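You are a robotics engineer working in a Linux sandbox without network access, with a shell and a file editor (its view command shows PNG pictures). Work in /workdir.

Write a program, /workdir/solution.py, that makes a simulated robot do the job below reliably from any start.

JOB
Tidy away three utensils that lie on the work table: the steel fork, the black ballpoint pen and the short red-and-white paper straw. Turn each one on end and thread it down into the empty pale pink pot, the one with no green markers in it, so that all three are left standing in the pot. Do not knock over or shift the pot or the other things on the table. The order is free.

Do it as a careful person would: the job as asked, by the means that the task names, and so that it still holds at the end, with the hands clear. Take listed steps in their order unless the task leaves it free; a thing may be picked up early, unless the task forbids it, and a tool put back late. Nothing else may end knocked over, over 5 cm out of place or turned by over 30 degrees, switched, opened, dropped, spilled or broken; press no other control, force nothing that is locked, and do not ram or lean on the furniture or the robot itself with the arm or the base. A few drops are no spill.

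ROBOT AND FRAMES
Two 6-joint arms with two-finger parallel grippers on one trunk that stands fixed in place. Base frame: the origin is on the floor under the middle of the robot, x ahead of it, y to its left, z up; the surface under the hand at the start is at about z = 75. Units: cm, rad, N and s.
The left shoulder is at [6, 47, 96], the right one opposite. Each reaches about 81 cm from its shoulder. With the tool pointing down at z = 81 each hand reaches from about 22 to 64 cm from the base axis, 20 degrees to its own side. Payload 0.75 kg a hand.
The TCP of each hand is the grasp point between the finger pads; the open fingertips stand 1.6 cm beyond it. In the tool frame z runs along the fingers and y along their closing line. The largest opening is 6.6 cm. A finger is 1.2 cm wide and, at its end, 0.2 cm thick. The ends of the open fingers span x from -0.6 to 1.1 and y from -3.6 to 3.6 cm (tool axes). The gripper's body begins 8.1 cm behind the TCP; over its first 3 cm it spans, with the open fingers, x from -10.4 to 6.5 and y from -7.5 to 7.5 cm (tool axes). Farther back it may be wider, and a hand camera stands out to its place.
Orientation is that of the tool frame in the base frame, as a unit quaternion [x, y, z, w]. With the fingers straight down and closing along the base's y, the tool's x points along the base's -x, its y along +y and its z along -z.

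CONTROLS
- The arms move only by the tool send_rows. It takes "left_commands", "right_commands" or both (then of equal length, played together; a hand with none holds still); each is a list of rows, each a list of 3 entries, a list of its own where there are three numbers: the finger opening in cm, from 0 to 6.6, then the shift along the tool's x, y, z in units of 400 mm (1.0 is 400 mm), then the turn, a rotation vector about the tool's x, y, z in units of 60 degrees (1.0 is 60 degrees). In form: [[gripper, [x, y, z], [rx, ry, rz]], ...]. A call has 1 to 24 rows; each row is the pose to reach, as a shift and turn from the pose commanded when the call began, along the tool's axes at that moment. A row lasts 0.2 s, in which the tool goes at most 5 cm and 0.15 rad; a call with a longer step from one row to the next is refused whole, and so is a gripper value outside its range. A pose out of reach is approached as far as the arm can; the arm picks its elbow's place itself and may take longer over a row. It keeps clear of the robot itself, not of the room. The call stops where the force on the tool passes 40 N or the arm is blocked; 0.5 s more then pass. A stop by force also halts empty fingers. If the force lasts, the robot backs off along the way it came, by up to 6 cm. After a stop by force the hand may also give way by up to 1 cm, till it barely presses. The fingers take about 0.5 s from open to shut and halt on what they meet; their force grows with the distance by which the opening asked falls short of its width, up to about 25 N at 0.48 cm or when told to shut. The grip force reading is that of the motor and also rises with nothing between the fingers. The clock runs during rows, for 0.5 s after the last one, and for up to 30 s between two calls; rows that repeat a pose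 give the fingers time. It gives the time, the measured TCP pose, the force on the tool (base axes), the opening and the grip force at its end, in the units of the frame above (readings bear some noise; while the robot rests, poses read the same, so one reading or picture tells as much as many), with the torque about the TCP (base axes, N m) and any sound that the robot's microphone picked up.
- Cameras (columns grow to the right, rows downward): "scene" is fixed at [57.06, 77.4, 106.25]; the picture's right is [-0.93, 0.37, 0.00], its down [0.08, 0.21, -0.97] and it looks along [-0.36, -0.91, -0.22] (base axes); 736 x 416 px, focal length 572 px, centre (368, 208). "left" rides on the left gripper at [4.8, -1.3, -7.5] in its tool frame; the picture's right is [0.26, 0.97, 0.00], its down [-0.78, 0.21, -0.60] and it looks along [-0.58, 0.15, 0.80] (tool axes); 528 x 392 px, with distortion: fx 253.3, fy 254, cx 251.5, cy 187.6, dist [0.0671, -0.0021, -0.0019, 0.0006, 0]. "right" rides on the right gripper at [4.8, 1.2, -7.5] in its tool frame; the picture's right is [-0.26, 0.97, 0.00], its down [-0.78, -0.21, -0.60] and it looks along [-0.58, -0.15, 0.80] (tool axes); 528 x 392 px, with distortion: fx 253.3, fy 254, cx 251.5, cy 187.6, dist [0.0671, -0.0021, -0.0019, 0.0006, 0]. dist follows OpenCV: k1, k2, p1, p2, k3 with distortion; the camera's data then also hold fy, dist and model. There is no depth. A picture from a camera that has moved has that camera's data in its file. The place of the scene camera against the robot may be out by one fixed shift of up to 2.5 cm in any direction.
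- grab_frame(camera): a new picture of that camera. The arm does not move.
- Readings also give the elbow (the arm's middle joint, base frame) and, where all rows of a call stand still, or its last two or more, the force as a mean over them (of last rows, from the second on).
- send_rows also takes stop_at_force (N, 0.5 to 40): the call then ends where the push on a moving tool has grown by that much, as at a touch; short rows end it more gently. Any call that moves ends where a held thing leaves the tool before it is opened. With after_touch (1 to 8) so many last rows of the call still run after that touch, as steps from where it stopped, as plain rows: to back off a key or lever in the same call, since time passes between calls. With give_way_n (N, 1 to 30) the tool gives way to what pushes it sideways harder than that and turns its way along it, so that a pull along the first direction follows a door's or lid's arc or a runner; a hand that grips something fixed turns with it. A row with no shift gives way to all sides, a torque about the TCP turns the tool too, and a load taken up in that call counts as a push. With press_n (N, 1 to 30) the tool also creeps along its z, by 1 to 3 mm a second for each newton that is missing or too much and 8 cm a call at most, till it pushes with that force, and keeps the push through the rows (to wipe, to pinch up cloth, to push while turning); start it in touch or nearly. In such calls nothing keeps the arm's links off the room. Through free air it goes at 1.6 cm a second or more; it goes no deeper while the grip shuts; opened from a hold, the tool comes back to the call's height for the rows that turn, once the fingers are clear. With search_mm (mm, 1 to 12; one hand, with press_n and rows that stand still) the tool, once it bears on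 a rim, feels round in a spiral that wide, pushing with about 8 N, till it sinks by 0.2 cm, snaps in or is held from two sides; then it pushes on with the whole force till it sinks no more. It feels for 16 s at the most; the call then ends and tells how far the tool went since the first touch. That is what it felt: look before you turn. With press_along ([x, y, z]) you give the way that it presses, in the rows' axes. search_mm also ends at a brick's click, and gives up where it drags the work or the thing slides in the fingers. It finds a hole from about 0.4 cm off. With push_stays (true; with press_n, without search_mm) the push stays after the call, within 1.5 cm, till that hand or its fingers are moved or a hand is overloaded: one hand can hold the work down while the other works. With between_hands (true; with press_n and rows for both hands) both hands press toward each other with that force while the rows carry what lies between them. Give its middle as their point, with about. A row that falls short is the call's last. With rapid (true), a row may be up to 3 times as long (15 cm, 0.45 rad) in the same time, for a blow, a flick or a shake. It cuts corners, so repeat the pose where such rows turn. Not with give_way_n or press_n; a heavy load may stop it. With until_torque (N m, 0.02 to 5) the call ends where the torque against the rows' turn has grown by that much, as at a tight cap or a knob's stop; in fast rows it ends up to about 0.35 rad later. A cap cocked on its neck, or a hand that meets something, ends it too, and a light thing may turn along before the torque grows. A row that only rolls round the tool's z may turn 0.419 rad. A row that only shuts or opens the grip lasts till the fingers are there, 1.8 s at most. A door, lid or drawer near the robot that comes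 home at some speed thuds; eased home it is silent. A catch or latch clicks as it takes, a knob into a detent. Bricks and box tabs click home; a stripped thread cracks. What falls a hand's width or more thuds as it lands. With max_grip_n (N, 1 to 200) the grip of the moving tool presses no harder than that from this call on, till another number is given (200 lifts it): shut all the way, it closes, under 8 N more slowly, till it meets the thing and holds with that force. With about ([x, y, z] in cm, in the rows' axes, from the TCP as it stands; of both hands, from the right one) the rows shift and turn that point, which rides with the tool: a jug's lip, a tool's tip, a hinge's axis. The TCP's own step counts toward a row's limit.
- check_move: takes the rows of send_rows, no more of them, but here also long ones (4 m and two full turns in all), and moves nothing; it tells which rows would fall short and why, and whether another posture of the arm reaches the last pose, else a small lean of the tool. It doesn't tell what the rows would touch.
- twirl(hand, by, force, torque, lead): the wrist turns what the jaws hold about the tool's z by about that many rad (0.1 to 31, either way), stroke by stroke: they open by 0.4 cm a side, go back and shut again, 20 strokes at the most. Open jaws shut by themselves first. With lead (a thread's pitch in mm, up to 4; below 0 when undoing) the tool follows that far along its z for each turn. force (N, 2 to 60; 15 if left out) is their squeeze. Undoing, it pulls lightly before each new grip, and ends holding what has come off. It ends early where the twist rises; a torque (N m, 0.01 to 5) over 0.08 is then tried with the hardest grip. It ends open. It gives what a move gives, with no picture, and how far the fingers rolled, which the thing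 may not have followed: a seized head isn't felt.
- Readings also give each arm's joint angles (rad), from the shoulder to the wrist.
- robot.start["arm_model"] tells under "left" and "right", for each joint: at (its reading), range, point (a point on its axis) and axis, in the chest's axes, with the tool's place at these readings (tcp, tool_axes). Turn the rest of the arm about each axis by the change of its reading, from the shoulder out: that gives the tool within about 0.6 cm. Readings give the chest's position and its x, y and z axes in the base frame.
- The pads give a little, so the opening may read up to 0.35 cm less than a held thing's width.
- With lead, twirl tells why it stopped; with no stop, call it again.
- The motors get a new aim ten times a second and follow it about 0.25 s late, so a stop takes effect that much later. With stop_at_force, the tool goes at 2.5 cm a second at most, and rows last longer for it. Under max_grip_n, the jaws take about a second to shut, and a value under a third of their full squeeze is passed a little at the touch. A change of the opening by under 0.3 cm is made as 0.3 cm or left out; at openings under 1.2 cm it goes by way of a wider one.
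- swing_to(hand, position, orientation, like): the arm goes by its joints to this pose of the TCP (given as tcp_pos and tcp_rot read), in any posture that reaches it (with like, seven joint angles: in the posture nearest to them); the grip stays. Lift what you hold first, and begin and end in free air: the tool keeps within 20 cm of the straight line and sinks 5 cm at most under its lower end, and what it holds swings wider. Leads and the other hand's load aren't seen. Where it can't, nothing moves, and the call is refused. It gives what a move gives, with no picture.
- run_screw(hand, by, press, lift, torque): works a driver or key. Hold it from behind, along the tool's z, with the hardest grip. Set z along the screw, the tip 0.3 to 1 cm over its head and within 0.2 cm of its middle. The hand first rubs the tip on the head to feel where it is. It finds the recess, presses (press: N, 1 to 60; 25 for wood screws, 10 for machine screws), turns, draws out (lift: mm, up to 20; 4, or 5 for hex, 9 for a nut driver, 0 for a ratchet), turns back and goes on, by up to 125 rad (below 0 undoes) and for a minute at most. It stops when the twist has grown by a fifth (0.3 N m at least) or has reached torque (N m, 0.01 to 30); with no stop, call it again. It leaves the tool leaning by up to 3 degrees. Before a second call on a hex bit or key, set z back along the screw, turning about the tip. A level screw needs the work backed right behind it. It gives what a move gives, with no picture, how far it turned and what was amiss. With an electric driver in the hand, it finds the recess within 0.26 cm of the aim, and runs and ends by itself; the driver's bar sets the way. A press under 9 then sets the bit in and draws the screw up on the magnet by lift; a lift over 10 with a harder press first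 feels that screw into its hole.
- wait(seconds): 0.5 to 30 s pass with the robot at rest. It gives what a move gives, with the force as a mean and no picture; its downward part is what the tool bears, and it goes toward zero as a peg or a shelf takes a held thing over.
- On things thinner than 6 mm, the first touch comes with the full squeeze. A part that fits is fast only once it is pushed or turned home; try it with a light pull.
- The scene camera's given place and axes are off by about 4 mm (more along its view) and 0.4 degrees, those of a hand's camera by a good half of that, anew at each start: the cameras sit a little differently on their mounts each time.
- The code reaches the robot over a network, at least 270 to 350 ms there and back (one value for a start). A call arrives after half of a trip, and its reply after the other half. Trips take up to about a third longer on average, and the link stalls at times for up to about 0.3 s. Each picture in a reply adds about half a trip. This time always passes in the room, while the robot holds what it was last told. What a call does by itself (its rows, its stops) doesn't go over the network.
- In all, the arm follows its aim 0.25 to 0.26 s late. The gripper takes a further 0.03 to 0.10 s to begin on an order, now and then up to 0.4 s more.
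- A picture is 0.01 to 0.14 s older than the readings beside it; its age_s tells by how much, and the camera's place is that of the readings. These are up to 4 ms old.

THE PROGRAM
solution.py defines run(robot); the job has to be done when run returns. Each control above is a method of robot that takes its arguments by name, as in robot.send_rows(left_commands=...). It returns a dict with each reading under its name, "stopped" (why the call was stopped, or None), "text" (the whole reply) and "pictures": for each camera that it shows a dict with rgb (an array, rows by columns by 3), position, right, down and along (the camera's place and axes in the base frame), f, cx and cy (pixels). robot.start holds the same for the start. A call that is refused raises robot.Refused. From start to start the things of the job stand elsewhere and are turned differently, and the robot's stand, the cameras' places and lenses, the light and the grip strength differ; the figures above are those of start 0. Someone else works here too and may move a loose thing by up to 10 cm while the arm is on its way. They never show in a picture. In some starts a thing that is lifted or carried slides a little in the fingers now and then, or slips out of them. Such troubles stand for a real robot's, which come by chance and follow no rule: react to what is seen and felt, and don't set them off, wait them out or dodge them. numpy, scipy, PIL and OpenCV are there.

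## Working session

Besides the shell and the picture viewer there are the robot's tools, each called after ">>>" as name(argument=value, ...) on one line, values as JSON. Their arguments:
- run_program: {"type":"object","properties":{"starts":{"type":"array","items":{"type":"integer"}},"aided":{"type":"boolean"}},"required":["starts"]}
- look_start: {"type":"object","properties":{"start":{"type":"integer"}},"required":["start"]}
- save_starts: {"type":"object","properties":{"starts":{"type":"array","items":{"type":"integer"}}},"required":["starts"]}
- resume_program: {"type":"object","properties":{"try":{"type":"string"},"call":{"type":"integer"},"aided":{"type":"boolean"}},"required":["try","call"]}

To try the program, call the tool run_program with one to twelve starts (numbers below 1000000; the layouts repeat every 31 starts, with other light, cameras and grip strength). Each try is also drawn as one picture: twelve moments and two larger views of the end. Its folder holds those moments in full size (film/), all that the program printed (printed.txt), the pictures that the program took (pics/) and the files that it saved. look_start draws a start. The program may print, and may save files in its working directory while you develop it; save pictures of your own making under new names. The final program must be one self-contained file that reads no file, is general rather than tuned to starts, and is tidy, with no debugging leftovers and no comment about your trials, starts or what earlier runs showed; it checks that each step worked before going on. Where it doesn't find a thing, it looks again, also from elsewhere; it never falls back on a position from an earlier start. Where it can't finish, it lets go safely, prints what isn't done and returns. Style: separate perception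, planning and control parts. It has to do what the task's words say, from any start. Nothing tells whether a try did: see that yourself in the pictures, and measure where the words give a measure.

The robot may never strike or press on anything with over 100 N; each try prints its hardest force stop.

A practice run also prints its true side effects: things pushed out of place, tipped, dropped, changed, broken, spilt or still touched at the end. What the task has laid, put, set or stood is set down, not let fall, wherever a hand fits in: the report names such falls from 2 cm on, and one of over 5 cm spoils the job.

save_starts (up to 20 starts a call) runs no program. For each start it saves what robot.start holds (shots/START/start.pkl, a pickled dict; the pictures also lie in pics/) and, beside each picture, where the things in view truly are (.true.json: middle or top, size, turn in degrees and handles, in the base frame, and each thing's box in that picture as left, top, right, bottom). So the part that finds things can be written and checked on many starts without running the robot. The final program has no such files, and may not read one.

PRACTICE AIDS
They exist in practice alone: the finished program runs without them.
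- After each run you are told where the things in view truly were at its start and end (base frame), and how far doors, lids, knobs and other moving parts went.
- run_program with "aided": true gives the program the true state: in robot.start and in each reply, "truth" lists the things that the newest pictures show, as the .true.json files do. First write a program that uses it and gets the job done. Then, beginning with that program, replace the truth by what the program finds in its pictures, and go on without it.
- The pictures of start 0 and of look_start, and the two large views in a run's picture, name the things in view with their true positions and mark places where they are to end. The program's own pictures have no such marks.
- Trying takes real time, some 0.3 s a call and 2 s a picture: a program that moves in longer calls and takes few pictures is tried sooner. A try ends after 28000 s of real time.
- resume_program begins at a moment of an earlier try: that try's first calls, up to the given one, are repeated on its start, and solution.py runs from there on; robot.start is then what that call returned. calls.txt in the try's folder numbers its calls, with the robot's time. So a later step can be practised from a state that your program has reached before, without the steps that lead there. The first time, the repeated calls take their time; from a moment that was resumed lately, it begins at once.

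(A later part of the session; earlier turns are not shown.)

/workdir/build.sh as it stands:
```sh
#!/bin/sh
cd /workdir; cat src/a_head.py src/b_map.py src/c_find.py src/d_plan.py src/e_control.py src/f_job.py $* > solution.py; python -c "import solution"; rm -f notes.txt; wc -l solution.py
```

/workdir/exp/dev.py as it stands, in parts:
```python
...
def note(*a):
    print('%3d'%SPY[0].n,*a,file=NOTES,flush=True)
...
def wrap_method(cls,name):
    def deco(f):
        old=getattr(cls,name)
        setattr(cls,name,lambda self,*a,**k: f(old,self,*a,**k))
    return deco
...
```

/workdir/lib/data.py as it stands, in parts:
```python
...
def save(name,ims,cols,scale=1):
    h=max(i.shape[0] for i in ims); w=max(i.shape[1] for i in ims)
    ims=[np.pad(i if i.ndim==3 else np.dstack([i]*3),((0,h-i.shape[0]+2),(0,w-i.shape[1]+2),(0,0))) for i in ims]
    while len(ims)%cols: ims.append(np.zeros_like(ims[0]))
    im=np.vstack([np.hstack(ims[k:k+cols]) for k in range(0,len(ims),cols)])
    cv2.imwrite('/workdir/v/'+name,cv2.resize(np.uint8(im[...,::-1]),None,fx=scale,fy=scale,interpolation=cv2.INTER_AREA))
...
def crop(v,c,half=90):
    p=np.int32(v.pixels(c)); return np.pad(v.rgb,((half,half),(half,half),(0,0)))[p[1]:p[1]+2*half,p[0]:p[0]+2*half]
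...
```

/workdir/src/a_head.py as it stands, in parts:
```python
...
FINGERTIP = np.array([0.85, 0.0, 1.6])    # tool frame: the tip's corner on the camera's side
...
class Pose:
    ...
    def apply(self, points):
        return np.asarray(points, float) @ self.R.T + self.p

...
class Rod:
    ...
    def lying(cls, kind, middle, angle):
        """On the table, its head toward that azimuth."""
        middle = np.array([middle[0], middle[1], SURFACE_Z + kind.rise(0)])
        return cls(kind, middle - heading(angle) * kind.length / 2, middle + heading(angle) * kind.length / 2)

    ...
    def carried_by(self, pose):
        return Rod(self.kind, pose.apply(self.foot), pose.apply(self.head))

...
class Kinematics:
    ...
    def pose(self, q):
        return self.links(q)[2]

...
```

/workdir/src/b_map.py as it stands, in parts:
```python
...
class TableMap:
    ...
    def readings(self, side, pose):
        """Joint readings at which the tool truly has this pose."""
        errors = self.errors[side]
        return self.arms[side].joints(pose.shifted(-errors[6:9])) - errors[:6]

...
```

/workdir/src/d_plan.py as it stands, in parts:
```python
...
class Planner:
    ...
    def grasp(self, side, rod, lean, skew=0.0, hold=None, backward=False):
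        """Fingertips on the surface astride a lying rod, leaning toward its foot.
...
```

>>> run_program(starts=[310,311,312,313,314,315,316,317,318,319], aided=false)

```text
start 310: the program ran to its end; ended at 315 s after 149 calls; force stops 0; side effects: none; picture: runs/029_start310/film.png
truly, at the start (base frame, cm): fork middle [45.1, -8.5, 75.8], turned 0.0 degrees; pot top [28.2, 10.5, 75.7], turned 129.0 degrees; ballpoint pen middle [26.6, 24.7, 75.4], turned 39.0 degrees; paper straw middle [54.4, 9.0, 75.6], turned 28.0 degrees; pen pot middle [28.2, 10.5, 79.4], turned 129.0 degrees; used glove middle [54.1, 24.8, 76.4]; record card middle [54.8, -3.6, 75.1], turned -88.0 degrees; scent menu middle [57.0, 24.7, 75.1], turned -88.0 degrees; metal sheet middle [58.3, 17.4, 75.0], turned -89.0 degrees; instruction card middle [58.5, 11.3, 75.2], turned -90.0 degrees; scent menu middle [59.0, 12.0, 75.1], turned -91.0 degrees; jigger middle [67.3, -5.3, 79.3], turned -90.0 degrees; ink pad middle [51.0, 52.5, 75.8], turned -90.0 degrees; spray button middle [67.5, -29.4, 85.4], slid to -0.0 (shut 0.0, open 0.4); spray head middle [67.5, -29.4, 80.1], turned -50.0 degrees
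truly, at the end (base frame, cm): fork middle [27.8, 13.1, 82.9], turned -77.0 degrees; pot top [28.2, 10.5, 75.7], turned 129.0 degrees; ballpoint pen middle [30.2, 9.9, 82.5], turned 25.0 degrees; paper straw middle [27.9, 12.2, 80.3], turned -162.0 degrees; ink pad middle [51.0, 52.5, 75.8], turned -90.0 degrees
truly, parts that move: spray button slides from 0 (shut) to 4 (open) mm: -0 at the start, -0 to -0 on the way, -0 at the end; dial turns from 0 (shut) to 355 (open) degrees: 0 at the start, 0 to 0 on the way, 0 at the end
fork: the right arm was stopped: stopped in row 6 (right hand): the held thing left the tool; the commanded pose is now the measured one
All three stand in the pot.

start 311: the program ran to its end; ended at 343 s after 168 calls; force stops 0; side effects: none; picture: runs/029_start311/film.png
truly, at the start (base frame, cm): fork middle [45.1, -3.5, 75.8], turned 0.0 degrees; pot top [34.0, 10.4, 75.7], turned 180.0 degrees; ballpoint pen middle [30.9, 38.4, 75.4], turned -63.0 degrees; paper straw middle [58.0, 12.3, 75.6], turned 174.0 degrees; pen pot middle [34.0, 10.4, 79.4], turned 180.0 degrees; record card middle [54.8, 1.4, 75.1], turned -88.0 degrees; used glove middle [54.1, 29.8, 76.4]; scent menu middle [57.0, 29.7, 75.1], turned -88.0 degrees; instruction card middle [58.5, 16.3, 75.2], turned -90.0 degrees; ink pad middle [51.0, 57.5, 75.8], turned -90.0 degrees; scent menu middle [59.0, 17.0, 75.1], turned -91.0 degrees; jigger middle [67.3, -0.2, 79.3], turned -90.0 degrees; metal sheet middle [58.3, 22.4, 75.0], turned -89.0 degrees; rubber stamp middle [44.5, 68.5, 78.9], turned -90.0 degrees; scent strip middle [68.2, 14.1, 75.2], turned 95.0 degrees; spray button middle [67.5, -24.4, 85.4], slid to -0.0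 (shut 0.0, open 0.4)
truly, at the end (base frame, cm): fork middle [36.0, 11.7, 83.0], turned -142.0 degrees; pot top [34.0, 10.4, 75.7], turned 180.0 degrees; ballpoint pen middle [34.2, 8.3, 82.6], turned -41.0 degrees; paper straw middle [34.9, 9.0, 81.1], turned 19.0 degrees; rubber stamp middle [44.5, 68.5, 78.9], turned -90.0 degrees; ink pad middle [51.0, 57.5, 75.8], turned -90.0 degrees; dial middle [47.0, 77.5, 79.8], turned to 0.0 degrees (shut 0.0, open 355.0); used glove middle [54.2, 29.8, 76.4]; metal sheet middle [57.9, -58.8, 75.1], turned -93.0 degrees; kitchen timer middle [47.0, 77.5, 76.7], turned -90.0 degrees
truly, parts that move: spray button slides from 0 (shut) to 4 (open) mm: -0 at the start, -0 to -0 on the way, -0 at the end; dial turns from 0 (shut) to 355 (open) degrees: 0 at the start, 0 to 0 on the way, 0 at the end
fork: the left arm was stopped: stopped in row 5 (left hand): the held thing left the tool; the commanded pose is now the measured one
fork: the left arm was stopped: stopped in row 5 (left hand): the held thing left the tool; the commanded pose is now the measured one
All three stand in the pot.

start 312: the program ran to its end; ended at 348 s after 157 calls; force stops 0; side effects: none; picture: runs/029_start312/film.png
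truly, at the start (base frame, cm): fork middle [45.1, -8.5, 75.8], turned 0.0 degrees; pot top [27.0, 16.5, 75.7], turned 3.0 degrees; ballpoint pen middle [34.1, 39.7, 75.4], turned -61.0 degrees; paper straw middle [57.0, 15.8, 75.6], turned 16.0 degrees; pen pot middle [27.0, 16.5, 79.4], turned 3.0 degrees; used glove middle [54.1, 24.8, 76.4]; ink pad middle [51.0, 52.5, 75.8], turned -90.0 degrees; scent menu middle [57.0, 24.7, 75.1], turned -88.0 degrees; record card middle [54.8, -3.6, 75.1], turned -88.0 degrees; metal sheet middle [58.3, 17.4, 75.0], turned -89.0 degrees; rubber stamp middle [44.5, 63.5, 78.9], turned -90.0 degrees; scent menu middle [59.0, 12.0, 75.1], turned -91.0 degrees; instruction card middle [58.5, 11.3, 75.2], turned -90.0 degrees; mixing glass middle [74.1, 24.6, 83.2], turned -90.0 degrees; gift card middle [56.0, 64.5, 75.0], turned -86.0 degrees; putty lump middle [73.5, 44.4, 75.8], turned -34.0 degrees
truly, at the end (base frame, cm): fork middle [29.4, 15.5, 82.9], turned 153.0 degrees; pot top [27.0, 16.5, 75.7], turned 3.0 degrees; ballpoint pen middle [28.0, 14.9, 82.4], turned -26.0 degrees; paper straw middle [27.5, 17.8, 80.5], turned -68.0 degrees; pen pot middle [27.0, 16.5, 79.4], turned 3.0 degrees; candle jar middle [63.9, -55.1, 79.8], turned -20.0 degrees
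truly, parts that move: dial turns from 0 (shut) to 355 (open) degrees: 0 at the start, 0 to 0 on the way, 0 at the end; spray button slides from 0 (shut) to 4 (open) mm: -0 at the start, -0 to -0 on the way, -0 at the end
All three stand in the pot.

start 313: the program ran to its end; ended at 433 s after 210 calls; force stops 0; side effects: none; picture: runs/029_start313/film.png
truly, at the start (base frame, cm): fork middle [45.1, -3.5, 75.8], turned 0.0 degrees; pot top [37.9, 4.2, 75.7], turned 90.0 degrees; ballpoint pen middle [30.1, 43.4, 75.4], turned 7.0 degrees; paper straw middle [54.0, 15.9, 75.6], turned -150.0 degrees; metal sheet middle [57.9, -58.8, 75.1], turned -93.0 degrees; used glove middle [54.1, 29.8, 76.4]; scent menu middle [57.0, 29.7, 75.1], turned -88.0 degrees; candle jar middle [63.9, -50.1, 79.8], turned -20.0 degrees; metal sheet middle [58.3, 22.4, 75.0], turned -89.0 degrees; ink pad middle [51.0, 57.5, 75.8], turned -90.0 degrees; scent menu middle [59.0, 17.0, 75.1], turned -91.0 degrees; instruction card middle [58.5, 16.3, 75.2], turned -90.0 degrees; mixing glass middle [74.1, 29.6, 83.2], turned -90.0 degrees; pen pot middle [37.9, 4.2, 79.4], turned 90.0 degrees; putty lump middle [74.4, 47.2, 75.9], turned 16.0 degrees; putty lump middle [73.4, 49.5, 75.8], turned -34.0 degrees
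truly, at the end (base frame, cm): fork middle [39.5, 5.1, 83.5], turned -132.0 degrees; pot top [37.9, 4.2, 75.7], turned 90.0 degrees; ballpoint pen middle [39.2, 5.6, 82.4], turned 18.0 degrees; paper straw middle [39.2, 4.8, 80.5], turned 0.0 degrees; rubber stamp middle [44.5, 68.5, 78.9], turned -90.0 degrees; ink pad middle [51.0, 57.5, 75.8], turned -90.0 degrees; dial middle [47.0, 77.5, 79.8], turned to 0.0 degrees (shut 0.0, open 355.0); metal sheet middle [57.9, -58.8, 75.1], turned -93.0 degrees; kitchen timer middle [47.0, 77.5, 76.7], turned -90.0 degrees
truly, parts that move: dial turns from 0 (shut) to 355 (open) degrees: 0 at the start, 0 to 0 on the way, 0 at the end; spray button slides from 0 (shut) to 4 (open) mm: -0 at the start, -0 to -0 on the way, -0 at the end
fork: the right arm was stopped: stopped in row 5 (right hand): the held thing left the tool; the commanded pose is now the measured one
fork: the right arm was stopped: stopped in row 7 (right hand): the held thing left the tool; the commanded pose is now the measured one
All three stand in the pot.

start 314: the program ran to its end; ended at 284 s after 132 calls; force stops 0; side effects: strip was pushed out of place; picture: runs/029_start314/film.png
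truly, at the start (base frame, cm): fork middle [45.1, -8.5, 75.8], turned 0.0 degrees; pot top [28.4, 0.6, 75.7], turned 109.0 degrees; ballpoint pen middle [35.6, 34.3, 75.4], turned 178.0 degrees; paper straw middle [60.4, 12.4, 75.6], turned 64.0 degrees; pen pot middle [28.4, 0.6, 79.4], turned 109.0 degrees; used glove middle [54.1, 24.8, 76.4]; scent menu middle [57.0, 24.7, 75.1], turned -88.0 degrees; ink pad middle [51.0, 52.5, 75.8], turned -90.0 degrees; metal sheet middle [58.3, 17.4, 75.0], turned -89.0 degrees; record card middle [54.8, -3.6, 75.1], turned -88.0 degrees; rubber stamp middle [44.5, 63.5, 78.9], turned -90.0 degrees; scent menu middle [59.0, 12.0, 75.1], turned -91.0 degrees; instruction card middle [58.5, 11.3, 75.2], turned -90.0 degrees; mixing glass middle [74.1, 24.6, 83.2], turned -90.0 degrees
truly, at the end (base frame, cm): fork middle [31.0, 0.4, 83.0], turned -168.0 degrees; pot top [28.4, 0.6, 75.7], turned 109.0 degrees; ballpoint pen middle [29.8, 1.7, 82.3], turned -163.0 degrees; paper straw middle [28.6, 2.2, 80.5], turned 32.0 degrees; rubber stamp middle [44.5, 63.5, 78.9], turned -90.0 degrees; ink pad middle [51.0, 52.5, 75.8], turned -90.0 degrees; dial middle [47.0, 72.5, 79.8], turned to 0.0 degrees (shut 0.0, open 355.0); kitchen timer middle [47.0, 72.5, 76.7], turned -90.0 degrees; gift card middle [56.0, 64.5, 75.0], turned -86.0 degrees
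truly, parts that move: dial turns from 0 (shut) to 355 (open) degrees: 0 at the start, 0 to 0 on the way, 0 at the end; spray button slides from 0 (shut) to 4 (open) mm: -0 at the start, -0 to -0 on the way, -0 at the end
All three stand in the pot.

start 315: the program ran to its end; ended at 285 s after 137 calls; force stops 1, the hardest at 43 N; side effects: none; picture: runs/029_start315/film.png
truly, at the start (base frame, cm): fork middle [45.1, -3.5, 75.8], turned 0.0 degrees; pot top [37.9, 14.2, 75.7], turned 70.0 degrees; ballpoint pen middle [35.0, 41.1, 75.4], turned 9.0 degrees; paper straw middle [55.9, 16.1, 75.6], turned -165.0 degrees; metal sheet middle [57.9, -58.8, 75.1], turned -93.0 degrees; pen pot middle [37.9, 14.2, 79.4], turned 70.0 degrees; candle jar middle [63.9, -50.1, 79.8], turned -20.0 degrees; used glove middle [54.1, 29.8, 76.4]; scent menu middle [57.0, 29.7, 75.1], turned -88.0 degrees; metal sheet middle [58.3, 22.4, 75.0], turned -89.0 degrees; instruction card middle [58.5, 16.3, 75.2], turned -90.0 degrees; scent menu middle [59.0, 17.0, 75.1], turned -91.0 degrees; scent strip middle [68.3, -39.9, 78.3], turned -120.0 degrees; ink pad middle [51.0, 57.5, 75.8], turned -90.0 degrees; scent strip middle [73.0, -74.9, 75.0], turned 21.0 degrees; scent strip middle [71.2, -40.2, 77.9], turned -100.0 degrees
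truly, at the end (base frame, cm): fork middle [39.9, 13.8, 83.3], turned 155.0 degrees; pot top [37.9, 14.2, 75.7], turned 69.0 degrees; ballpoint pen middle [39.2, 13.1, 82.3], turned 159.0 degrees; paper straw middle [38.9, 14.0, 80.3], turned 32.0 degrees; ink pad middle [51.0, 57.5, 75.8], turned -90.0 degrees; metal sheet middle [57.9, -58.8, 75.1], turned -93.0 degrees; used glove middle [54.4, 29.0, 76.4]; candle jar middle [63.9, -50.1, 79.8], turned -20.0 degrees
truly, parts that move: dial turns from 0 (shut) to 355 (open) degrees: 0 at the start, 0 to 0 on the way, 0 at the end; spray button slides from 0 (shut) to 4 (open) mm: -0 at the start, -0 to -0 on the way, -0 at the end
pen: the left arm was stopped: stopped in row 2 (left hand): the force on the tool passed its limit at 43 N (the readings are from after the stop); the commanded pose is now the measured one
All three stand in the pot.

start 316: the program ran to its end; ended at 271 s after 130 calls; force stops 0; side effects: none; picture: runs/029_start316/film.png
truly, at the start (base frame, cm): fork middle [45.1, -18.5, 75.8], turned 0.0 degrees; pot top [24.7, -3.8, 75.7], turned -131.0 degrees; ballpoint pen middle [26.8, 10.2, 75.4], turned 145.0 degrees; paper straw middle [53.1, -0.9, 75.6], turned -46.0 degrees; pen pot middle [24.7, -3.8, 79.4], turned -131.0 degrees; record card middle [54.8, -13.6, 75.1], turned -88.0 degrees; spray button middle [67.5, -39.4, 85.4], slid to -0.0 (shut 0.0, open 0.4); used glove middle [54.1, 14.8, 76.4]; spray head middle [67.5, -39.4, 80.1], turned -50.0 degrees; jigger middle [67.3, -15.2, 79.3], turned -90.0 degrees; scent menu middle [57.0, 14.7, 75.1], turned -88.0 degrees; spray bottle middle [67.5, -39.4, 79.0], turned -50.0 degrees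; metal sheet middle [58.3, 7.4, 75.0], turned -89.0 degrees; instruction card middle [58.5, 1.3, 75.2], turned -90.0 degrees; scent menu middle [59.0, 2.0, 75.1], turned -91.0 degrees; wipe sachet middle [70.9, -23.3, 75.1], turned 172.0 degrees
truly, at the end (base frame, cm): fork middle [27.2, -3.0, 83.1], turned 175.0 degrees; pot top [24.7, -3.8, 75.7], turned -131.0 degrees; ballpoint pen middle [26.2, -4.4, 82.3], turned 172.0 degrees; paper straw middle [25.9, -4.9, 80.6], turned 152.0 degrees
truly, parts that move: spray button slides from 0 (shut) to 4 (open) mm: -0 at the start, -0 to -0 on the way, -0 at the end; dial turns from 0 (shut) to 355 (open) degrees: 0 at the start, 0 to 0 on the way, 0 at the end; kitchen scale tare button slides from 0 (shut) to 2 (open) mm: -0 at the start, -0 to -0 on the way, -0 at the end
All three stand in the pot.

start 317: the program ran to its end; ended at 292 s after 145 calls; force stops 0; side effects: none; picture: runs/029_start317/film.png
truly, at the start (base frame, cm): fork middle [45.1, -3.5, 75.8], turned 0.0 degrees; pot top [35.6, 18.8, 75.7], turned -18.0 degrees; ballpoint pen middle [22.7, 29.8, 75.4], turned -125.0 degrees; paper straw middle [63.3, 14.9, 75.6], turned 124.0 degrees; pen pot middle [35.6, 18.8, 79.4], turned -18.0 degrees; metal sheet middle [57.9, -58.8, 75.1], turned -93.0 degrees; used glove middle [54.1, 29.8, 76.4]; candle jar middle [63.9, -50.1, 79.8], turned -20.0 degrees; scent menu middle [57.0, 29.7, 75.1], turned -88.0 degrees; metal sheet middle [58.3, 22.4, 75.0], turned -89.0 degrees; instruction card middle [58.5, 16.3, 75.2], turned -90.0 degrees; scent menu middle [59.0, 17.0, 75.1], turned -91.0 degrees; ink pad middle [51.0, 57.5, 75.8], turned -90.0 degrees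; scent strip middle [68.3, -39.9, 78.3], turned -120.0 degrees; scent strip middle [73.0, -74.9, 75.0], turned 21.0 degrees; mixing glass middle [74.1, 29.6, 83.2], turned -90.0 degrees
truly, at the end (base frame, cm): fork middle [37.6, 18.5, 83.4], turned 158.0 degrees; pot top [35.6, 18.8, 75.7], turned -18.0 degrees; ballpoint pen middle [37.2, 18.1, 82.3], turned 176.0 degrees; paper straw middle [36.5, 17.5, 80.6], turned -22.0 degrees; rubber stamp middle [44.5, 68.5, 78.9], turned -90.0 degrees; ink pad middle [51.0, 57.5, 75.8], turned -90.0 degrees; pen pot middle [35.6, 18.8, 79.4], turned -18.0 degrees; dial middle [47.0, 77.5, 79.8], turned to 0.0 degrees (shut 0.0, open 355.0); metal sheet middle [57.9, -58.8, 75.1], turned -93.0 degrees; kitchen timer middle [47.0, 77.5, 76.7], turned -90.0 degrees; used glove middle [54.3, 29.8, 76.4]
truly, parts that move: dial turns from 0 (shut) to 355 (open) degrees: 0 at the start, 0 to 0 on the way, 0 at the end; spray button slides from 0 (shut) to 4 (open) mm: -0 at the start, -0 to -0 on the way, -0 at the end
fork: the left arm was stopped: stopped in row 5 (left hand): the held thing left the tool; the commanded pose is now the measured one
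All three stand in the pot.

start 318: the program ran to its end; ended at 311 s after 147 calls; force stops 0; side effects: none; picture: runs/029_start318/film.png
truly, at the start (base frame, cm): fork middle [45.1, -13.5, 75.8], turned 0.0 degrees; pot top [24.3, 2.6, 75.7], turned 100.0 degrees; ballpoint pen middle [37.0, 16.1, 75.4], turned 41.0 degrees; paper straw middle [58.7, 4.9, 75.6], turned 48.0 degrees; pen pot middle [24.3, 2.6, 79.4], turned 100.0 degrees; used glove middle [54.1, 19.8, 76.4]; record card middle [54.8, -8.6, 75.1], turned -88.0 degrees; scent menu middle [57.0, 19.7, 75.1], turned -88.0 degrees; metal sheet middle [58.3, 12.4, 75.0], turned -89.0 degrees; instruction card middle [58.5, 6.3, 75.2], turned -90.0 degrees; scent menu middle [59.0, 7.0, 75.1], turned -91.0 degrees; jigger middle [67.3, -10.2, 79.3], turned -90.0 degrees; spray button middle [67.5, -34.4, 85.4], slid to -0.0 (shut 0.0, open 0.4); spray head middle [67.5, -34.4, 80.1], turned -50.0 degrees
truly, at the end (base frame, cm): fork middle [24.0, 5.1, 82.9], turned -84.0 degrees; pot top [24.3, 2.6, 75.7], turned 100.0 degrees; ballpoint pen middle [26.4, 3.2, 83.0], turned 48.0 degrees; paper straw middle [24.8, 3.9, 80.5], turned -151.0 degrees; ink pad middle [51.0, 47.5, 75.8], turned -90.0 degrees
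truly, parts that move: spray button slides from 0 (shut) to 4 (open) mm: -0 at the start, -0 to -0 on the way, -0 at the end; dial turns from 0 (shut) to 355 (open) degrees: 0 at the start, 0 to 0 on the way, 0 at the end; kitchen scale tare button slides from 0 (shut) to 2 (open) mm: -0 at the start, -0 to -0 on the way, -0 at the end
All three stand in the pot.

start 319: the program ran to its end; ended at 308 s after 138 calls; force stops 0; side effects: none; picture: runs/029_start319/film.png
truly, at the start (base frame, cm): fork middle [45.1, -8.5, 75.8], turned 0.0 degrees; pot top [28.7, 3.3, 75.7], turned 96.0 degrees; ballpoint pen middle [38.1, 20.0, 75.4], turned -154.0 degrees; paper straw middle [62.3, 12.1, 75.6], turned -46.0 degrees; pen pot middle [28.7, 3.3, 79.4], turned 96.0 degrees; record card middle [54.8, -3.6, 75.1], turned -88.0 degrees; jigger middle [67.3, -5.3, 79.3], turned -90.0 degrees; spray button middle [67.5, -29.4, 85.4], slid to -0.0 (shut 0.0, open 0.4); instruction card middle [58.5, 11.3, 75.2], turned -90.0 degrees; spray head middle [67.5, -29.4, 80.1], turned -50.0 degrees; scent menu middle [59.0, 12.0, 75.1], turned -91.0 degrees; wipe sachet middle [70.9, -13.3, 75.1], turned 172.0 degrees; used glove middle [54.1, 24.8, 76.4]; spray bottle middle [67.5, -29.4, 79.0], turned -50.0 degrees; metal sheet middle [58.3, 17.4, 75.0], turned -89.0 degrees; crumpled tissue middle [74.0, -5.3, 76.3]
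truly, at the end (base frame, cm): fork middle [30.7, 4.9, 82.9], turned -151.0 degrees; pot top [28.7, 3.3, 75.7], turned 96.0 degrees; ballpoint pen middle [30.6, 2.8, 82.4], turned 21.0 degrees; paper straw middle [29.8, 3.1, 80.4], turned -144.0 degrees
truly, parts that move: spray button slides from 0 (shut) to 4 (open) mm: -0 at the start, -0 to -0 on the way, -0 at the end; dial turns from 0 (shut) to 355 (open) degrees: 0 at the start, 0 to 0 on the way, 0 at the end
All three stand in the pot.
```

View /workdir/runs/029_start314/film.png

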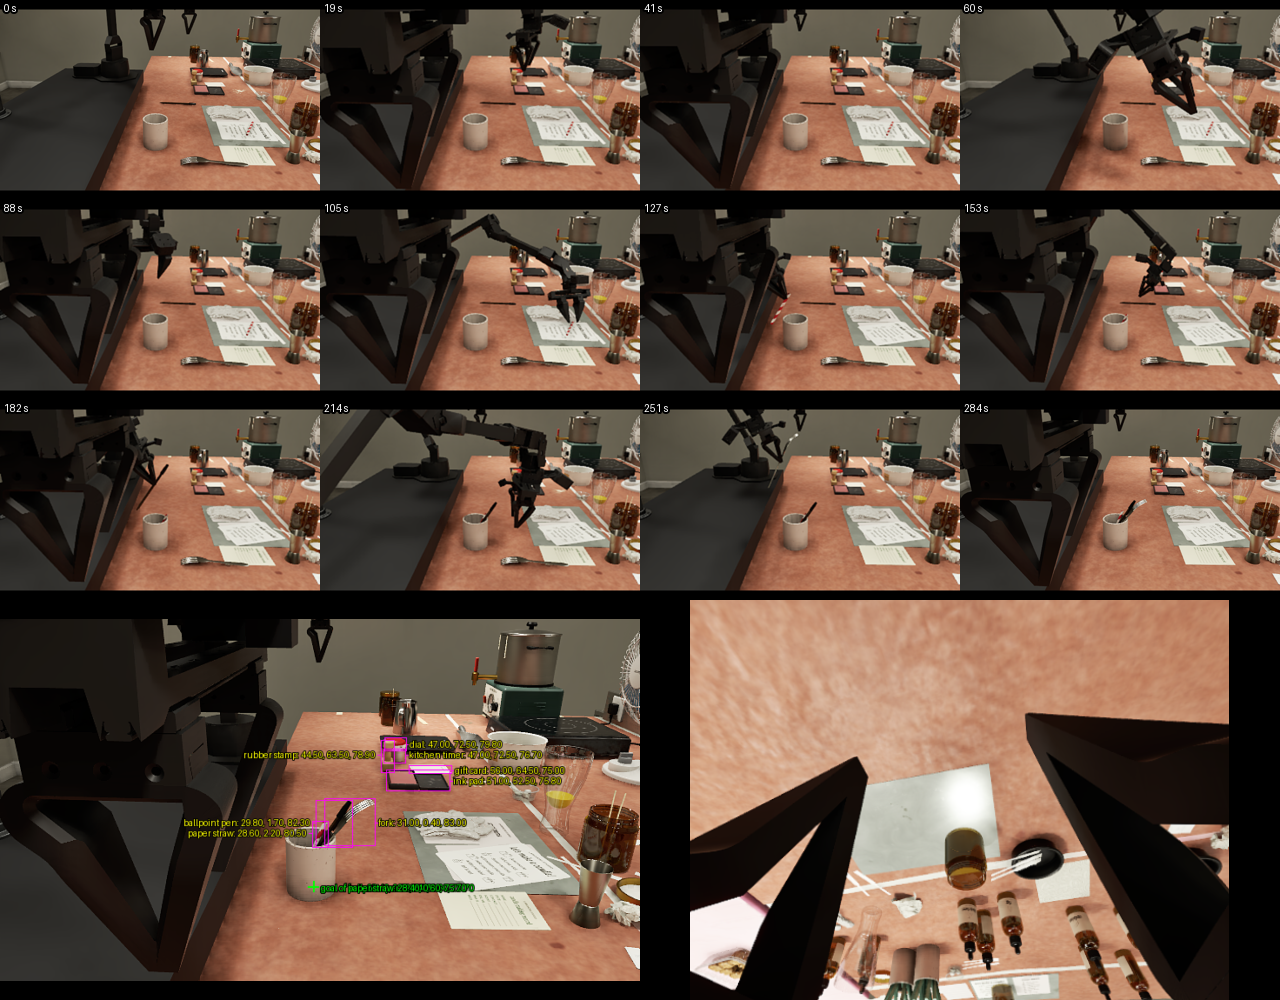

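```bash
cd /workdir && ls runs/029_start314 runs/029_start314/pics | head -120 | tr '\n' ' '; echo; sed -n 1,75p runs/029_start314/calls.txt | cut -c1-200
```

```text
runs/029_start314: calls.txt film film.png pics printed.txt solution.py  runs/029_start314/pics: 000_left.json 000_left.png 000_right.json 000_right.png 000_scene.json 000_scene.png 007_left.json 007_left.png 009_left.json 009_left.png 012_left.json 012_left.png 015_left.json 015_left.png 017_left.json 017_left.png 020_left.json 020_left.png 024_left.json 024_left.png 028_right.json 028_right.png 030_right.json 030_right.png 033_right.json 033_right.png 036_right.json 036_right.png 038_right.json 038_right.png 041_right.json 041_right.png 045_right.json 045_right.png 049_left.json 049_left.png 052_left.json 052_left.png 059_left.json 059_left.png 078_left.json 078_left.png 085_left.json 085_left.png 088_left.json 088_left.png 090_left.json 090_left.png 096_left.json 096_left.png 114_left.json 114_left.png 121_left.json 121_left.png 124_left.json 124_left.png 128_right.json 128_right.png 132_right.json 132_right.png 152_right.json 152_right.png 159_right.json 159_right.png 162_right.json 162_right.png 
1 0.9 s swing_to
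2 2.0 s swing_to
3 4.5 s send_rows
4 9.0 s send_rows
5 10.8 s send_rows
6 11.2 s grab_frame
7 13.8 s send_rows
8 14.2 s grab_frame
9 16.6 s send_rows
10 17.0 s grab_frame
11 19.3 s send_rows
12 19.7 s grab_frame
13 23.1 s send_rows
14 23.4 s grab_frame
15 27.2 s send_rows
16 27.5 s grab_frame
17 33.6 s send_rows
18 36.9 s send_rows
19 37.2 s grab_frame
20 41.0 s send_rows
21 42.9 s send_rows
22 43.2 s grab_frame
23 46.0 s send_rows
24 46.3 s grab_frame
25 49.2 s send_rows
26 49.5 s grab_frame
27 51.9 s send_rows
28 52.2 s grab_frame
29 55.7 s send_rows
30 56.0 s grab_frame
31 59.9 s send_rows
32 60.2 s grab_frame
33 66.3 s send_rows
34 69.6 s send_rows
35 69.9 s grab_frame
36 83.1 s send_rows
37 88.1 s send_rows
38 88.4 s grab_frame
39 93.3 s send_rows
40 93.6 s grab_frame
41 96.7 s send_rows
42 98.2 s send_rows
43 99.4 s send_rows
44 100.7 s send_rows
45 101.0 s grab_frame
46 102.9 s send_rows
47 104.1 s send_rows
48 105.4 s send_rows
49 106.6 s send_rows
50 107.9 s send_rows
51 109.2 s send_rows
52 110.4 s send_rows
53 111.7 s send_rows
54 112.9 s send_rows
55 114.2 s send_rows
56 117.4 s send_rows
57 119.5 s send_rows
58 125.2 s send_rows
59 126.7 s send_rows
60 127.0 s grab_frame
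61 130.5 s send_rows
62 133.5 s send_rows
63 135.6 s send_rows
64 138.2 s send_rows
65 139.9 s send_rows
66 140.2 s grab_frame
67 143.6 s send_rows
68 143.9 s grab_frame
69 149.1 s send_rows
70 149.5 s grab_frame
71 153.3 s send_rows
72 154.7 s send_rows
73 156.2 s send_rows
74 157.5 s send_rows
75 157.8 s grab_frame
```

```bash
cd /workdir && ls runs/029_start314/film; python - <<'E'
from PIL import Image
import glob
fs=sorted(glob.glob('runs/029_start314/film/*'))
print([Image.open(f).size for f in fs[:2]])
ims=[]
for f in (fs[4],fs[5],fs[6]):
    im=Image.open(f); w,h=im.size
    ims.append(im.crop((int(w*.6),int(h*.45),w,int(h*.92))).resize((640,int(640*(.47*h)/(.4*w))),Image.LANCZOS))
for n in ('052_left','059_left'):
    ims.append(Image.open(f'runs/029_start314/pics/{n}.png').resize((640,475)))
H=ims[0].size[1]
out=Image.new('RGB',(1920,H+475))
for i in range(3): out.paste(ims[i],(640*i,0))
out.paste(ims[3],(0,H)); out.paste(ims[4],(640,H))
out.save('/tmp/z.png')
E
```

```text
00_0s.png
01_19s.png
02_41s.png
03_60s.png
04_88s.png
05_105s.png
06_127s.png
07_153s.png
08_182s.png
09_214s.png
10_251s.png
11_284s.png
[(640, 400), (640, 400)]
```

View /tmp/z.png

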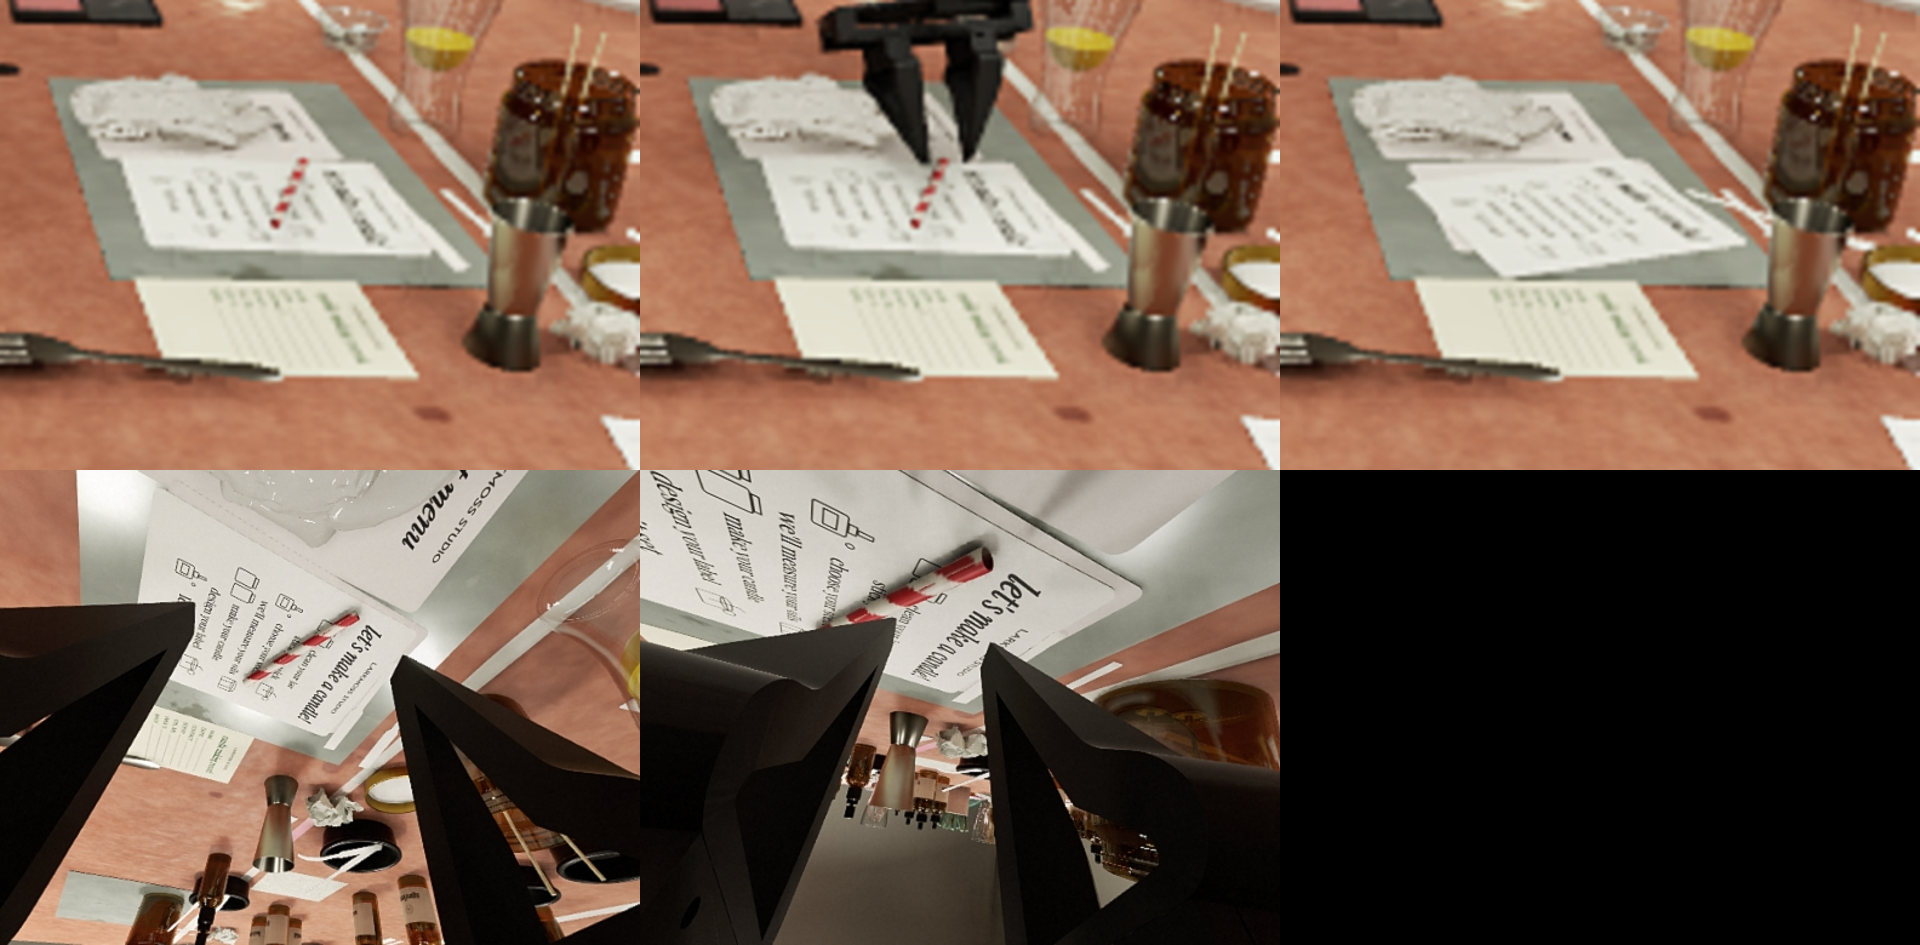

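```bash
cd /workdir && cat exp/dev.py; cat lib/plan2.py; cat lib/summ.py; ls lib exp
```

```text
# ---- development harness ----
import pickle, time
np.set_printoptions(suppress=True, linewidth=200, precision=2)
LIMIT=[520]; LOG=[]; NOTES=open('notes.txt','w'); SPY=[None]
TRUE_NAMES={'straw':'paper straw','pen':'ballpoint pen','fork':'fork'}
def note(*a):
    print('%3d'%SPY[0].n,*a,file=NOTES,flush=True)
class Spy:
    def __init__(s,robot): s.robot=robot; s.start=robot.start; s.Refused=robot.Refused; s.truth={}; s.when={}; s.n=0; SPY[0]=s; s.see(robot.start); s.last=None
    def see(s,r):
        for t in r.get('truth') or []:
            if True:
                old=s.truth.get(t['name'])
                s.truth[t['name']]=t; s.when[t['name']]=s.n
                if t['name'] not in ('fork','ballpoint pen','paper straw','pen pot','instruction card','record card','used glove','jigger'): continue
                if old and t['name'] not in TRUE_NAMES.values() and 'centre' in t and np.linalg.norm(np.subtract(old['centre'],t['centre']))>0.25: note('MOVED',t['name'],old['centre'],t['centre'])
                if old and t['name'] in TRUE_NAMES.values() and max(old['centre'][2],t['centre'][2])<77 and np.linalg.norm(np.subtract(old['centre'],t['centre']))>1.0: note('MOVED',t['name'],old['centre'],t['centre'],old.get('yaw'),t.get('yaw'))
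    def __getattr__(s,name):
        def call(**kw):
            r=getattr(s.robot,name)(**kw); s.n+=1; s.see(r); s.last=r
            if name=='grab_frame':
                pic=dict(r['pictures'][kw['camera']])
                LOG.append(dict(n=s.n,cam=kw['camera'],pic=pic,truth=dict(s.truth),when=dict(s.when),gap=getattr(s,'gaps',{}).get(kw['camera'],6.6)))
            elif 'left_finger_gap' in r: s.gaps={k:r[k+'_finger_gap'] for k in SIDES}
            if s.n>LIMIT[0]: raise SystemExit('too long')
            if r.get('stopped'): note(name,'STOPPED',r['stopped'])
            if r.get('sound') or 'sound' in r.get('text','').lower(): note(name,'SOUND',[l for l in r['text'].split('\n') if 'sound' in l.lower()])
            return r
        return call
def brief(t): return t and (t['centre'],t.get('yaw'),t.get('tilt'),t.get('foot_top_z'))
def held(hand,tag):
    s=SPY[0]; cargo=hand.cargo; name=TRUE_NAMES[cargo.kind.name]; t=s.truth.get(name)
    if LOG: LOG[-1].update(tag=tag,kind=cargo.kind.name,cargo=(cargo.foot,cargo.head))
    if t is None or s.when[name]<s.n: note('  ',tag,'gap',hand.gap); return
    rod=cargo.carried_by(hand.pose)
    note('  ',tag,'gap',hand.gap,'true-pred(tool)',hand.pose.R.T@(np.array(t['centre'])-rod.middle),'tilt',t.get('tilt'),'pred %.0f'%math.degrees(math.asin(-rod.footward[2])),'foot z',t['foot_top_z'][0],'pred %.1f'%rod.foot[2])
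def wrap_method(cls,name):
    def deco(f):
        old=getattr(cls,name)
        setattr(cls,name,lambda self,*a,**k: f(old,self,*a,**k))
    return deco
@wrap_method(Hand,'picture')
def _(old,self,search=None):
    v=old(self,search); LOG[-1].update(search=search,tool=(v.tool.p,v.tool.R),camera=(v.camera.p,v.camera.R),view=v if search else None)
    if self.cargo: held(self,'carry')
    return v
STEPS=[]
@wrap_method(Hand,'nudge')
def _(old,self,aim,**k):
    tip=lowest_tip(self.read_pose.R); a=self.read_pose.apply(tip); old(self,aim,**k); STEPS.append(self.read_pose.apply(tip)-a)
@wrap_method(Hand,'touch_down')
def _(old,self,goal,hover):
    STEPS.clear(); r=old(self,goal,hover); tip=lowest_tip(goal.R)
    note('  touch',np.array(STEPS)[:-1,2],'ease' if hover else 'back',STEPS[-1],'F',SPY[0].last[self.side+'_contact_force'],'miss',self.pose.apply(tip)-goal.apply(tip)); return r
@wrap_method(Hand,'grip')
def _(old,self,opening,**k):
    old(self,opening,**k)
    if opening==0: note('  closed',self.gap)
@wrap_method(Hand,'release')
def _(old,self,*opening):
    if SPY[0].truth: self.picture()
    return old(self,*opening)
@wrap_method(Job,'take')
def _(old,self,grasp):
    note('grasp',grasp.cargo.kind.name,grasp.cargo.kind.curl if grasp.cargo.kind==FORK and grasp.cargo.kind is not FORK else '',grasp.side,'lean %.0f cost %.1f'%(math.degrees(math.asin(-grasp.pose.R[2,0])),grasp.cost)); old(self,grasp)
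    if SPY[0].truth: self.hands[grasp.side].picture()
@wrap_method(Job,'lay')
def _(old,self,hand,pose): note('lay',pose.p); old(self,hand,pose)
@wrap_method(Job,'aim')
def _(old,self,hand):
    pose=old(self,hand)
    note('  insert turn %.0f lean %.0f' % (math.degrees(azimuth(pose.R[:, 2])), math.degrees(math.acos(-pose.R[2, 2]))))
    return pose
_fl,_fs,_fp,_pr=find_lying,find_standing,find_pot,presence
def find_lying(kind,views,near=None):
    f=_fl(kind,views,near); t=SPY[0].truth.get(TRUE_NAMES[kind.name]); LOG[-1].update(tag='look',kind=kind.name)
    note('  lying',kind.name if kind in (PEN,STRAW) or kind is FORK else 'up' if kind.curl[1] else 'edge',np.array([x for x,_ in f[:3]]),f[0][1].middle[:2] if f else None,t and t['centre']); return f
def find_standing(kind,sights):
    f=_fs(kind,sights); LOG[-1].update(tag='inspect'); note('  standing',kind.name,'%.2f'%f[0],f[1].middle,brief(SPY[0].truth.get(TRUE_NAMES[kind.name]))); return f
_fb=find_bridging
def find_bridging(kind,sights):
    f=_fb(kind,sights); note('  standing','bridge','%.2f'%f[0],f[1].middle,brief(SPY[0].truth.get(TRUE_NAMES[kind.name]))); return f
def find_pot(views,near=None):
    f=_fp(views,near); t=SPY[0].truth.get('pen pot'); note('  pot',np.array([x for x,_ in f]),f[0][1][:2] if f else None,t and t['centre']); return f
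def presence(rod,view):
    f=_pr(rod,view); LOG[-1].update(tag='above',kind=rod.kind.name); note('  presence %.2f'%f); return f
MAIN=[lambda robot: Job(robot).run()]
def run(robot):
    robot=Spy(robot)
    try: MAIN[0](robot)
    finally:
        for e in LOG:
            v=e.pop('view',None)
            if v is not None: e.update(tool=(v.tool.p,v.tool.R),camera=(v.camera.p,v.camera.R))
        start={k:v for k,v in robot.start.items()}
        pickle.dump(LOG,open('log.pkl','wb')); pickle.dump(start,open('start.pkl','wb'))
exec(open('/workdir/lib/data.py').read()); exec(open('/workdir/src/d_plan.py').read())
NAMES={'paper straw':STRAW,'ballpoint pen':PEN,'fork':FORK}
def rod_of(t,k):
    c=np.array(t['centre'],float); u=heading(rad(t['yaw'])); c[2]=t['foot_top_z'][0]+k.rise(0)
    return Rod(k,c+u*k.length/2,c-u*k.length/2)
def tall(th,pose):
    pts=pose.apply(np.vstack([BODY,finger_points(4.0)])); d=(99,'')
    for n,(p,r,h) in talls(th).items(): d=min(d,(np.hypot(np.maximum(np.hypot(*(pts[:,:2]-p).T)-r,0),np.maximum(pts[:,2]-h,0)).min(),n[:2]))
    return d
ims=[]
for run in sys.argv[1:]:
    s=int(run.split('start')[1]); run='/workdir/runs/'+run
    st=pickle.load(open(run+'/start.pkl','rb')); th=start_truth(s); V=load(run)[:14]
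    arms={x:Kinematics(st,x) for x in SIDES}; table=TableMap(st,arms)
    sc=Scene(np.r_[th['pen pot']['centre'][:2],POT_RIM_Z],{k:rod_of(th[n],k) for n,k in NAMES.items()}); P=Planner(table,sc); cov,tl=find_clutter(V); sc.set_clutter(cov,tl); out='%2d'%(s%31)
    im=np.dstack([cov*90]*3).astype(np.uint8); im[sc.elbow_room==0]=(200,0,0); ims.append(cv2.resize(im,None,fx=2,fy=2,interpolation=cv2.INTER_NEAREST))
    for k in (STRAW,PEN,FORK):
        t=time.time(); g,down=P.fetch(sc.lying[k])
        if down:
            new=g.cargo.carried_by(down).on_table(); out+=' | SHIFT %s %.1f to %s az%.0f cl%.1f T%.0f%s %.0fs'%(g.side[0],g.cost,new.middle[:2].round(),math.degrees(azimuth(new.footward)),sc.hand_clearance(g.pose,k.opening,k),*tall(th,down),time.time()-t); sc.lying[k]=new; g=P.pick(new)
        rod=sc.lying.pop(k); i=P.insertion(g.side,g.cargo); h=azimuth(i.pose.R[:,2])
        out+=' | %s a%2.0f c%4.1f T%2.0f%s'%(g.side[0],math.degrees(math.asin(-g.pose.R[2,0])),g.cost,*min(tall(th,g.pose),tall(th,i.pose)))
        foot=sc.pot-(POT_BORE-k.radius)*heading(h); foot[2]=POT_FLOOR_Z+0.3; rim=sc.pot+(POT_BORE-k.radius)*heading(h)
        sc.standing[k]=Rod(k,foot,foot+k.length*unit(rim-foot))
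    print(out)
save('a.png',ims,10)
import sys,glob,re,os
for d in sorted(glob.glob('/workdir/runs/%s_*'%sys.argv[1]),key=lambda d:int(d.split('start')[1])):
    n=int(d.split('start')[1]); print('==',os.path.basename(d),'layout',n%31,'|',' / '.join(l.strip() for l in open(d+'/printed.txt')))
    if not os.path.exists(d+'/notes.txt'): continue
    L=open(d+'/notes.txt').read().split('\n'); out=[]
    for l in L:
        if 'grasp' in l: out.append('\n   '+re.sub(r'\s+',' ',l))
        elif 'presence' in l: out.append('p'+l.split()[-1])
        elif 'touch' in l: out.append('z'+re.findall(r'[-\d.]+',l.split('miss')[1])[2])
        elif 'closed' in l: out.append('g'+l.split()[-1])
        elif 'carry' in l and 'tilt' in l:
            m=re.search(r'tilt (\S+) pred (\S+) foot z (\S+) pred (\S+)',l); out.append('t%s/%s'%(m[1],m[2])+('(%+.1f)'%(float(m[3])-float(m[4]))))
        elif 'insert' in l: out.append('ins'+l.split()[-1])
        elif re.match(r'\s*\d+\s+pot ',l): out.append('P'+(re.findall(r'\[([\d.]*)',l)[0] or '-'))
        elif 'standing' in l: out.append('S'+l.split()[2][0]+l.split()[3])
        elif re.match(r'\s*\d+\s+lying',l): out.append('L'+l.split()[2][0]+(re.findall(r'\[([\d.]*)',l)[0] or '-'))
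        elif 'MOVED' in l or 'STOPPED' in l or 'SOUND' in l or ' lay ' in l: out.append('<<'+re.sub(r'\s+',' ',l)+'>>')
    print('  ',' '.join(out))
exp:
dev.py
drops.py
e1.py
e2.py
e3.py
e4.py
e5.py
fork.py
fork2.py
fork3.py
fork4.py
rim.py
truth.py

lib:
ba_test.py
base.py
data.py
ed.py
fit_fr.py
fit_off.py
fric.py
fric2.py
plan2.py
plan_test.py
summ.py
t1.py
t10.py
t11.py
t12.py
t13.py
t14.py
t15.py
t16.py
t17.py
t18.py
t19.py
t2.py
t20.py
t21.py
t22.py
t23.py
t24.py
t25.py
t26.py
t27.py
t28.py
t3.py
t30.py
t31.py
t32.py
t33.py
t34.py
t35.py
t36.py
t37.py
t38.py
t39.py
t4.py
t40.py
t41.py
t5.py
t6.py
t7.py
t8.py
t9.py
```

```bash
cd /workdir && cat > exp/watch.py <<'E'


# ---- watch the cards during the straw's grasp ----
WATCH=[False]
def peek(tag,hand):
    r=SPY[0].robot.grab_frame(camera=hand.side); r2=SPY[0].robot.grab_frame(camera='scene')
    th=(r.get('truth') or [])+(r2.get('truth') or []); seen={}
    for t in th:
        if t['name'] in ('instruction card','paper straw'): seen[t['name']]=(t['centre'],t.get('yaw'),t.get('tilt'))
    tips=hand.pose.apply([FINGERTIP+(0,y*hand.gap/2,0) for y in (-1,1)])
    note('W',tag,'gap',hand.gap,'tips',tips[0],tips[1],'F',SPY[0].last.get(hand.side+'_contact_force'),seen)
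@wrap_method(Hand,'_send')
def _(old,self,poses,**k):
    old(self,poses,**k)
    if WATCH[0]: peek(len(poses),self)
@wrap_method(Hand,'touch_down')
def _(old,self,goal,hover):
    WATCH[0]=True; return old(self,goal,hover)
@wrap_method(Job,'take')
def _(old,self,grasp):
    rod=self.scene.lying[grasp.cargo.kind]; c=grasp.cargo.carried_by(grasp.pose)
    note('skew',math.degrees(math.asin(np.cross(rod.footward,c.footward)[2])),'q',self.table.readings(grasp.side,grasp.pose))
    old(self,grasp); raise SystemExit('done')
E
./build.sh exp/dev.py exp/watch.py
```

```text
1887 solution.py
```

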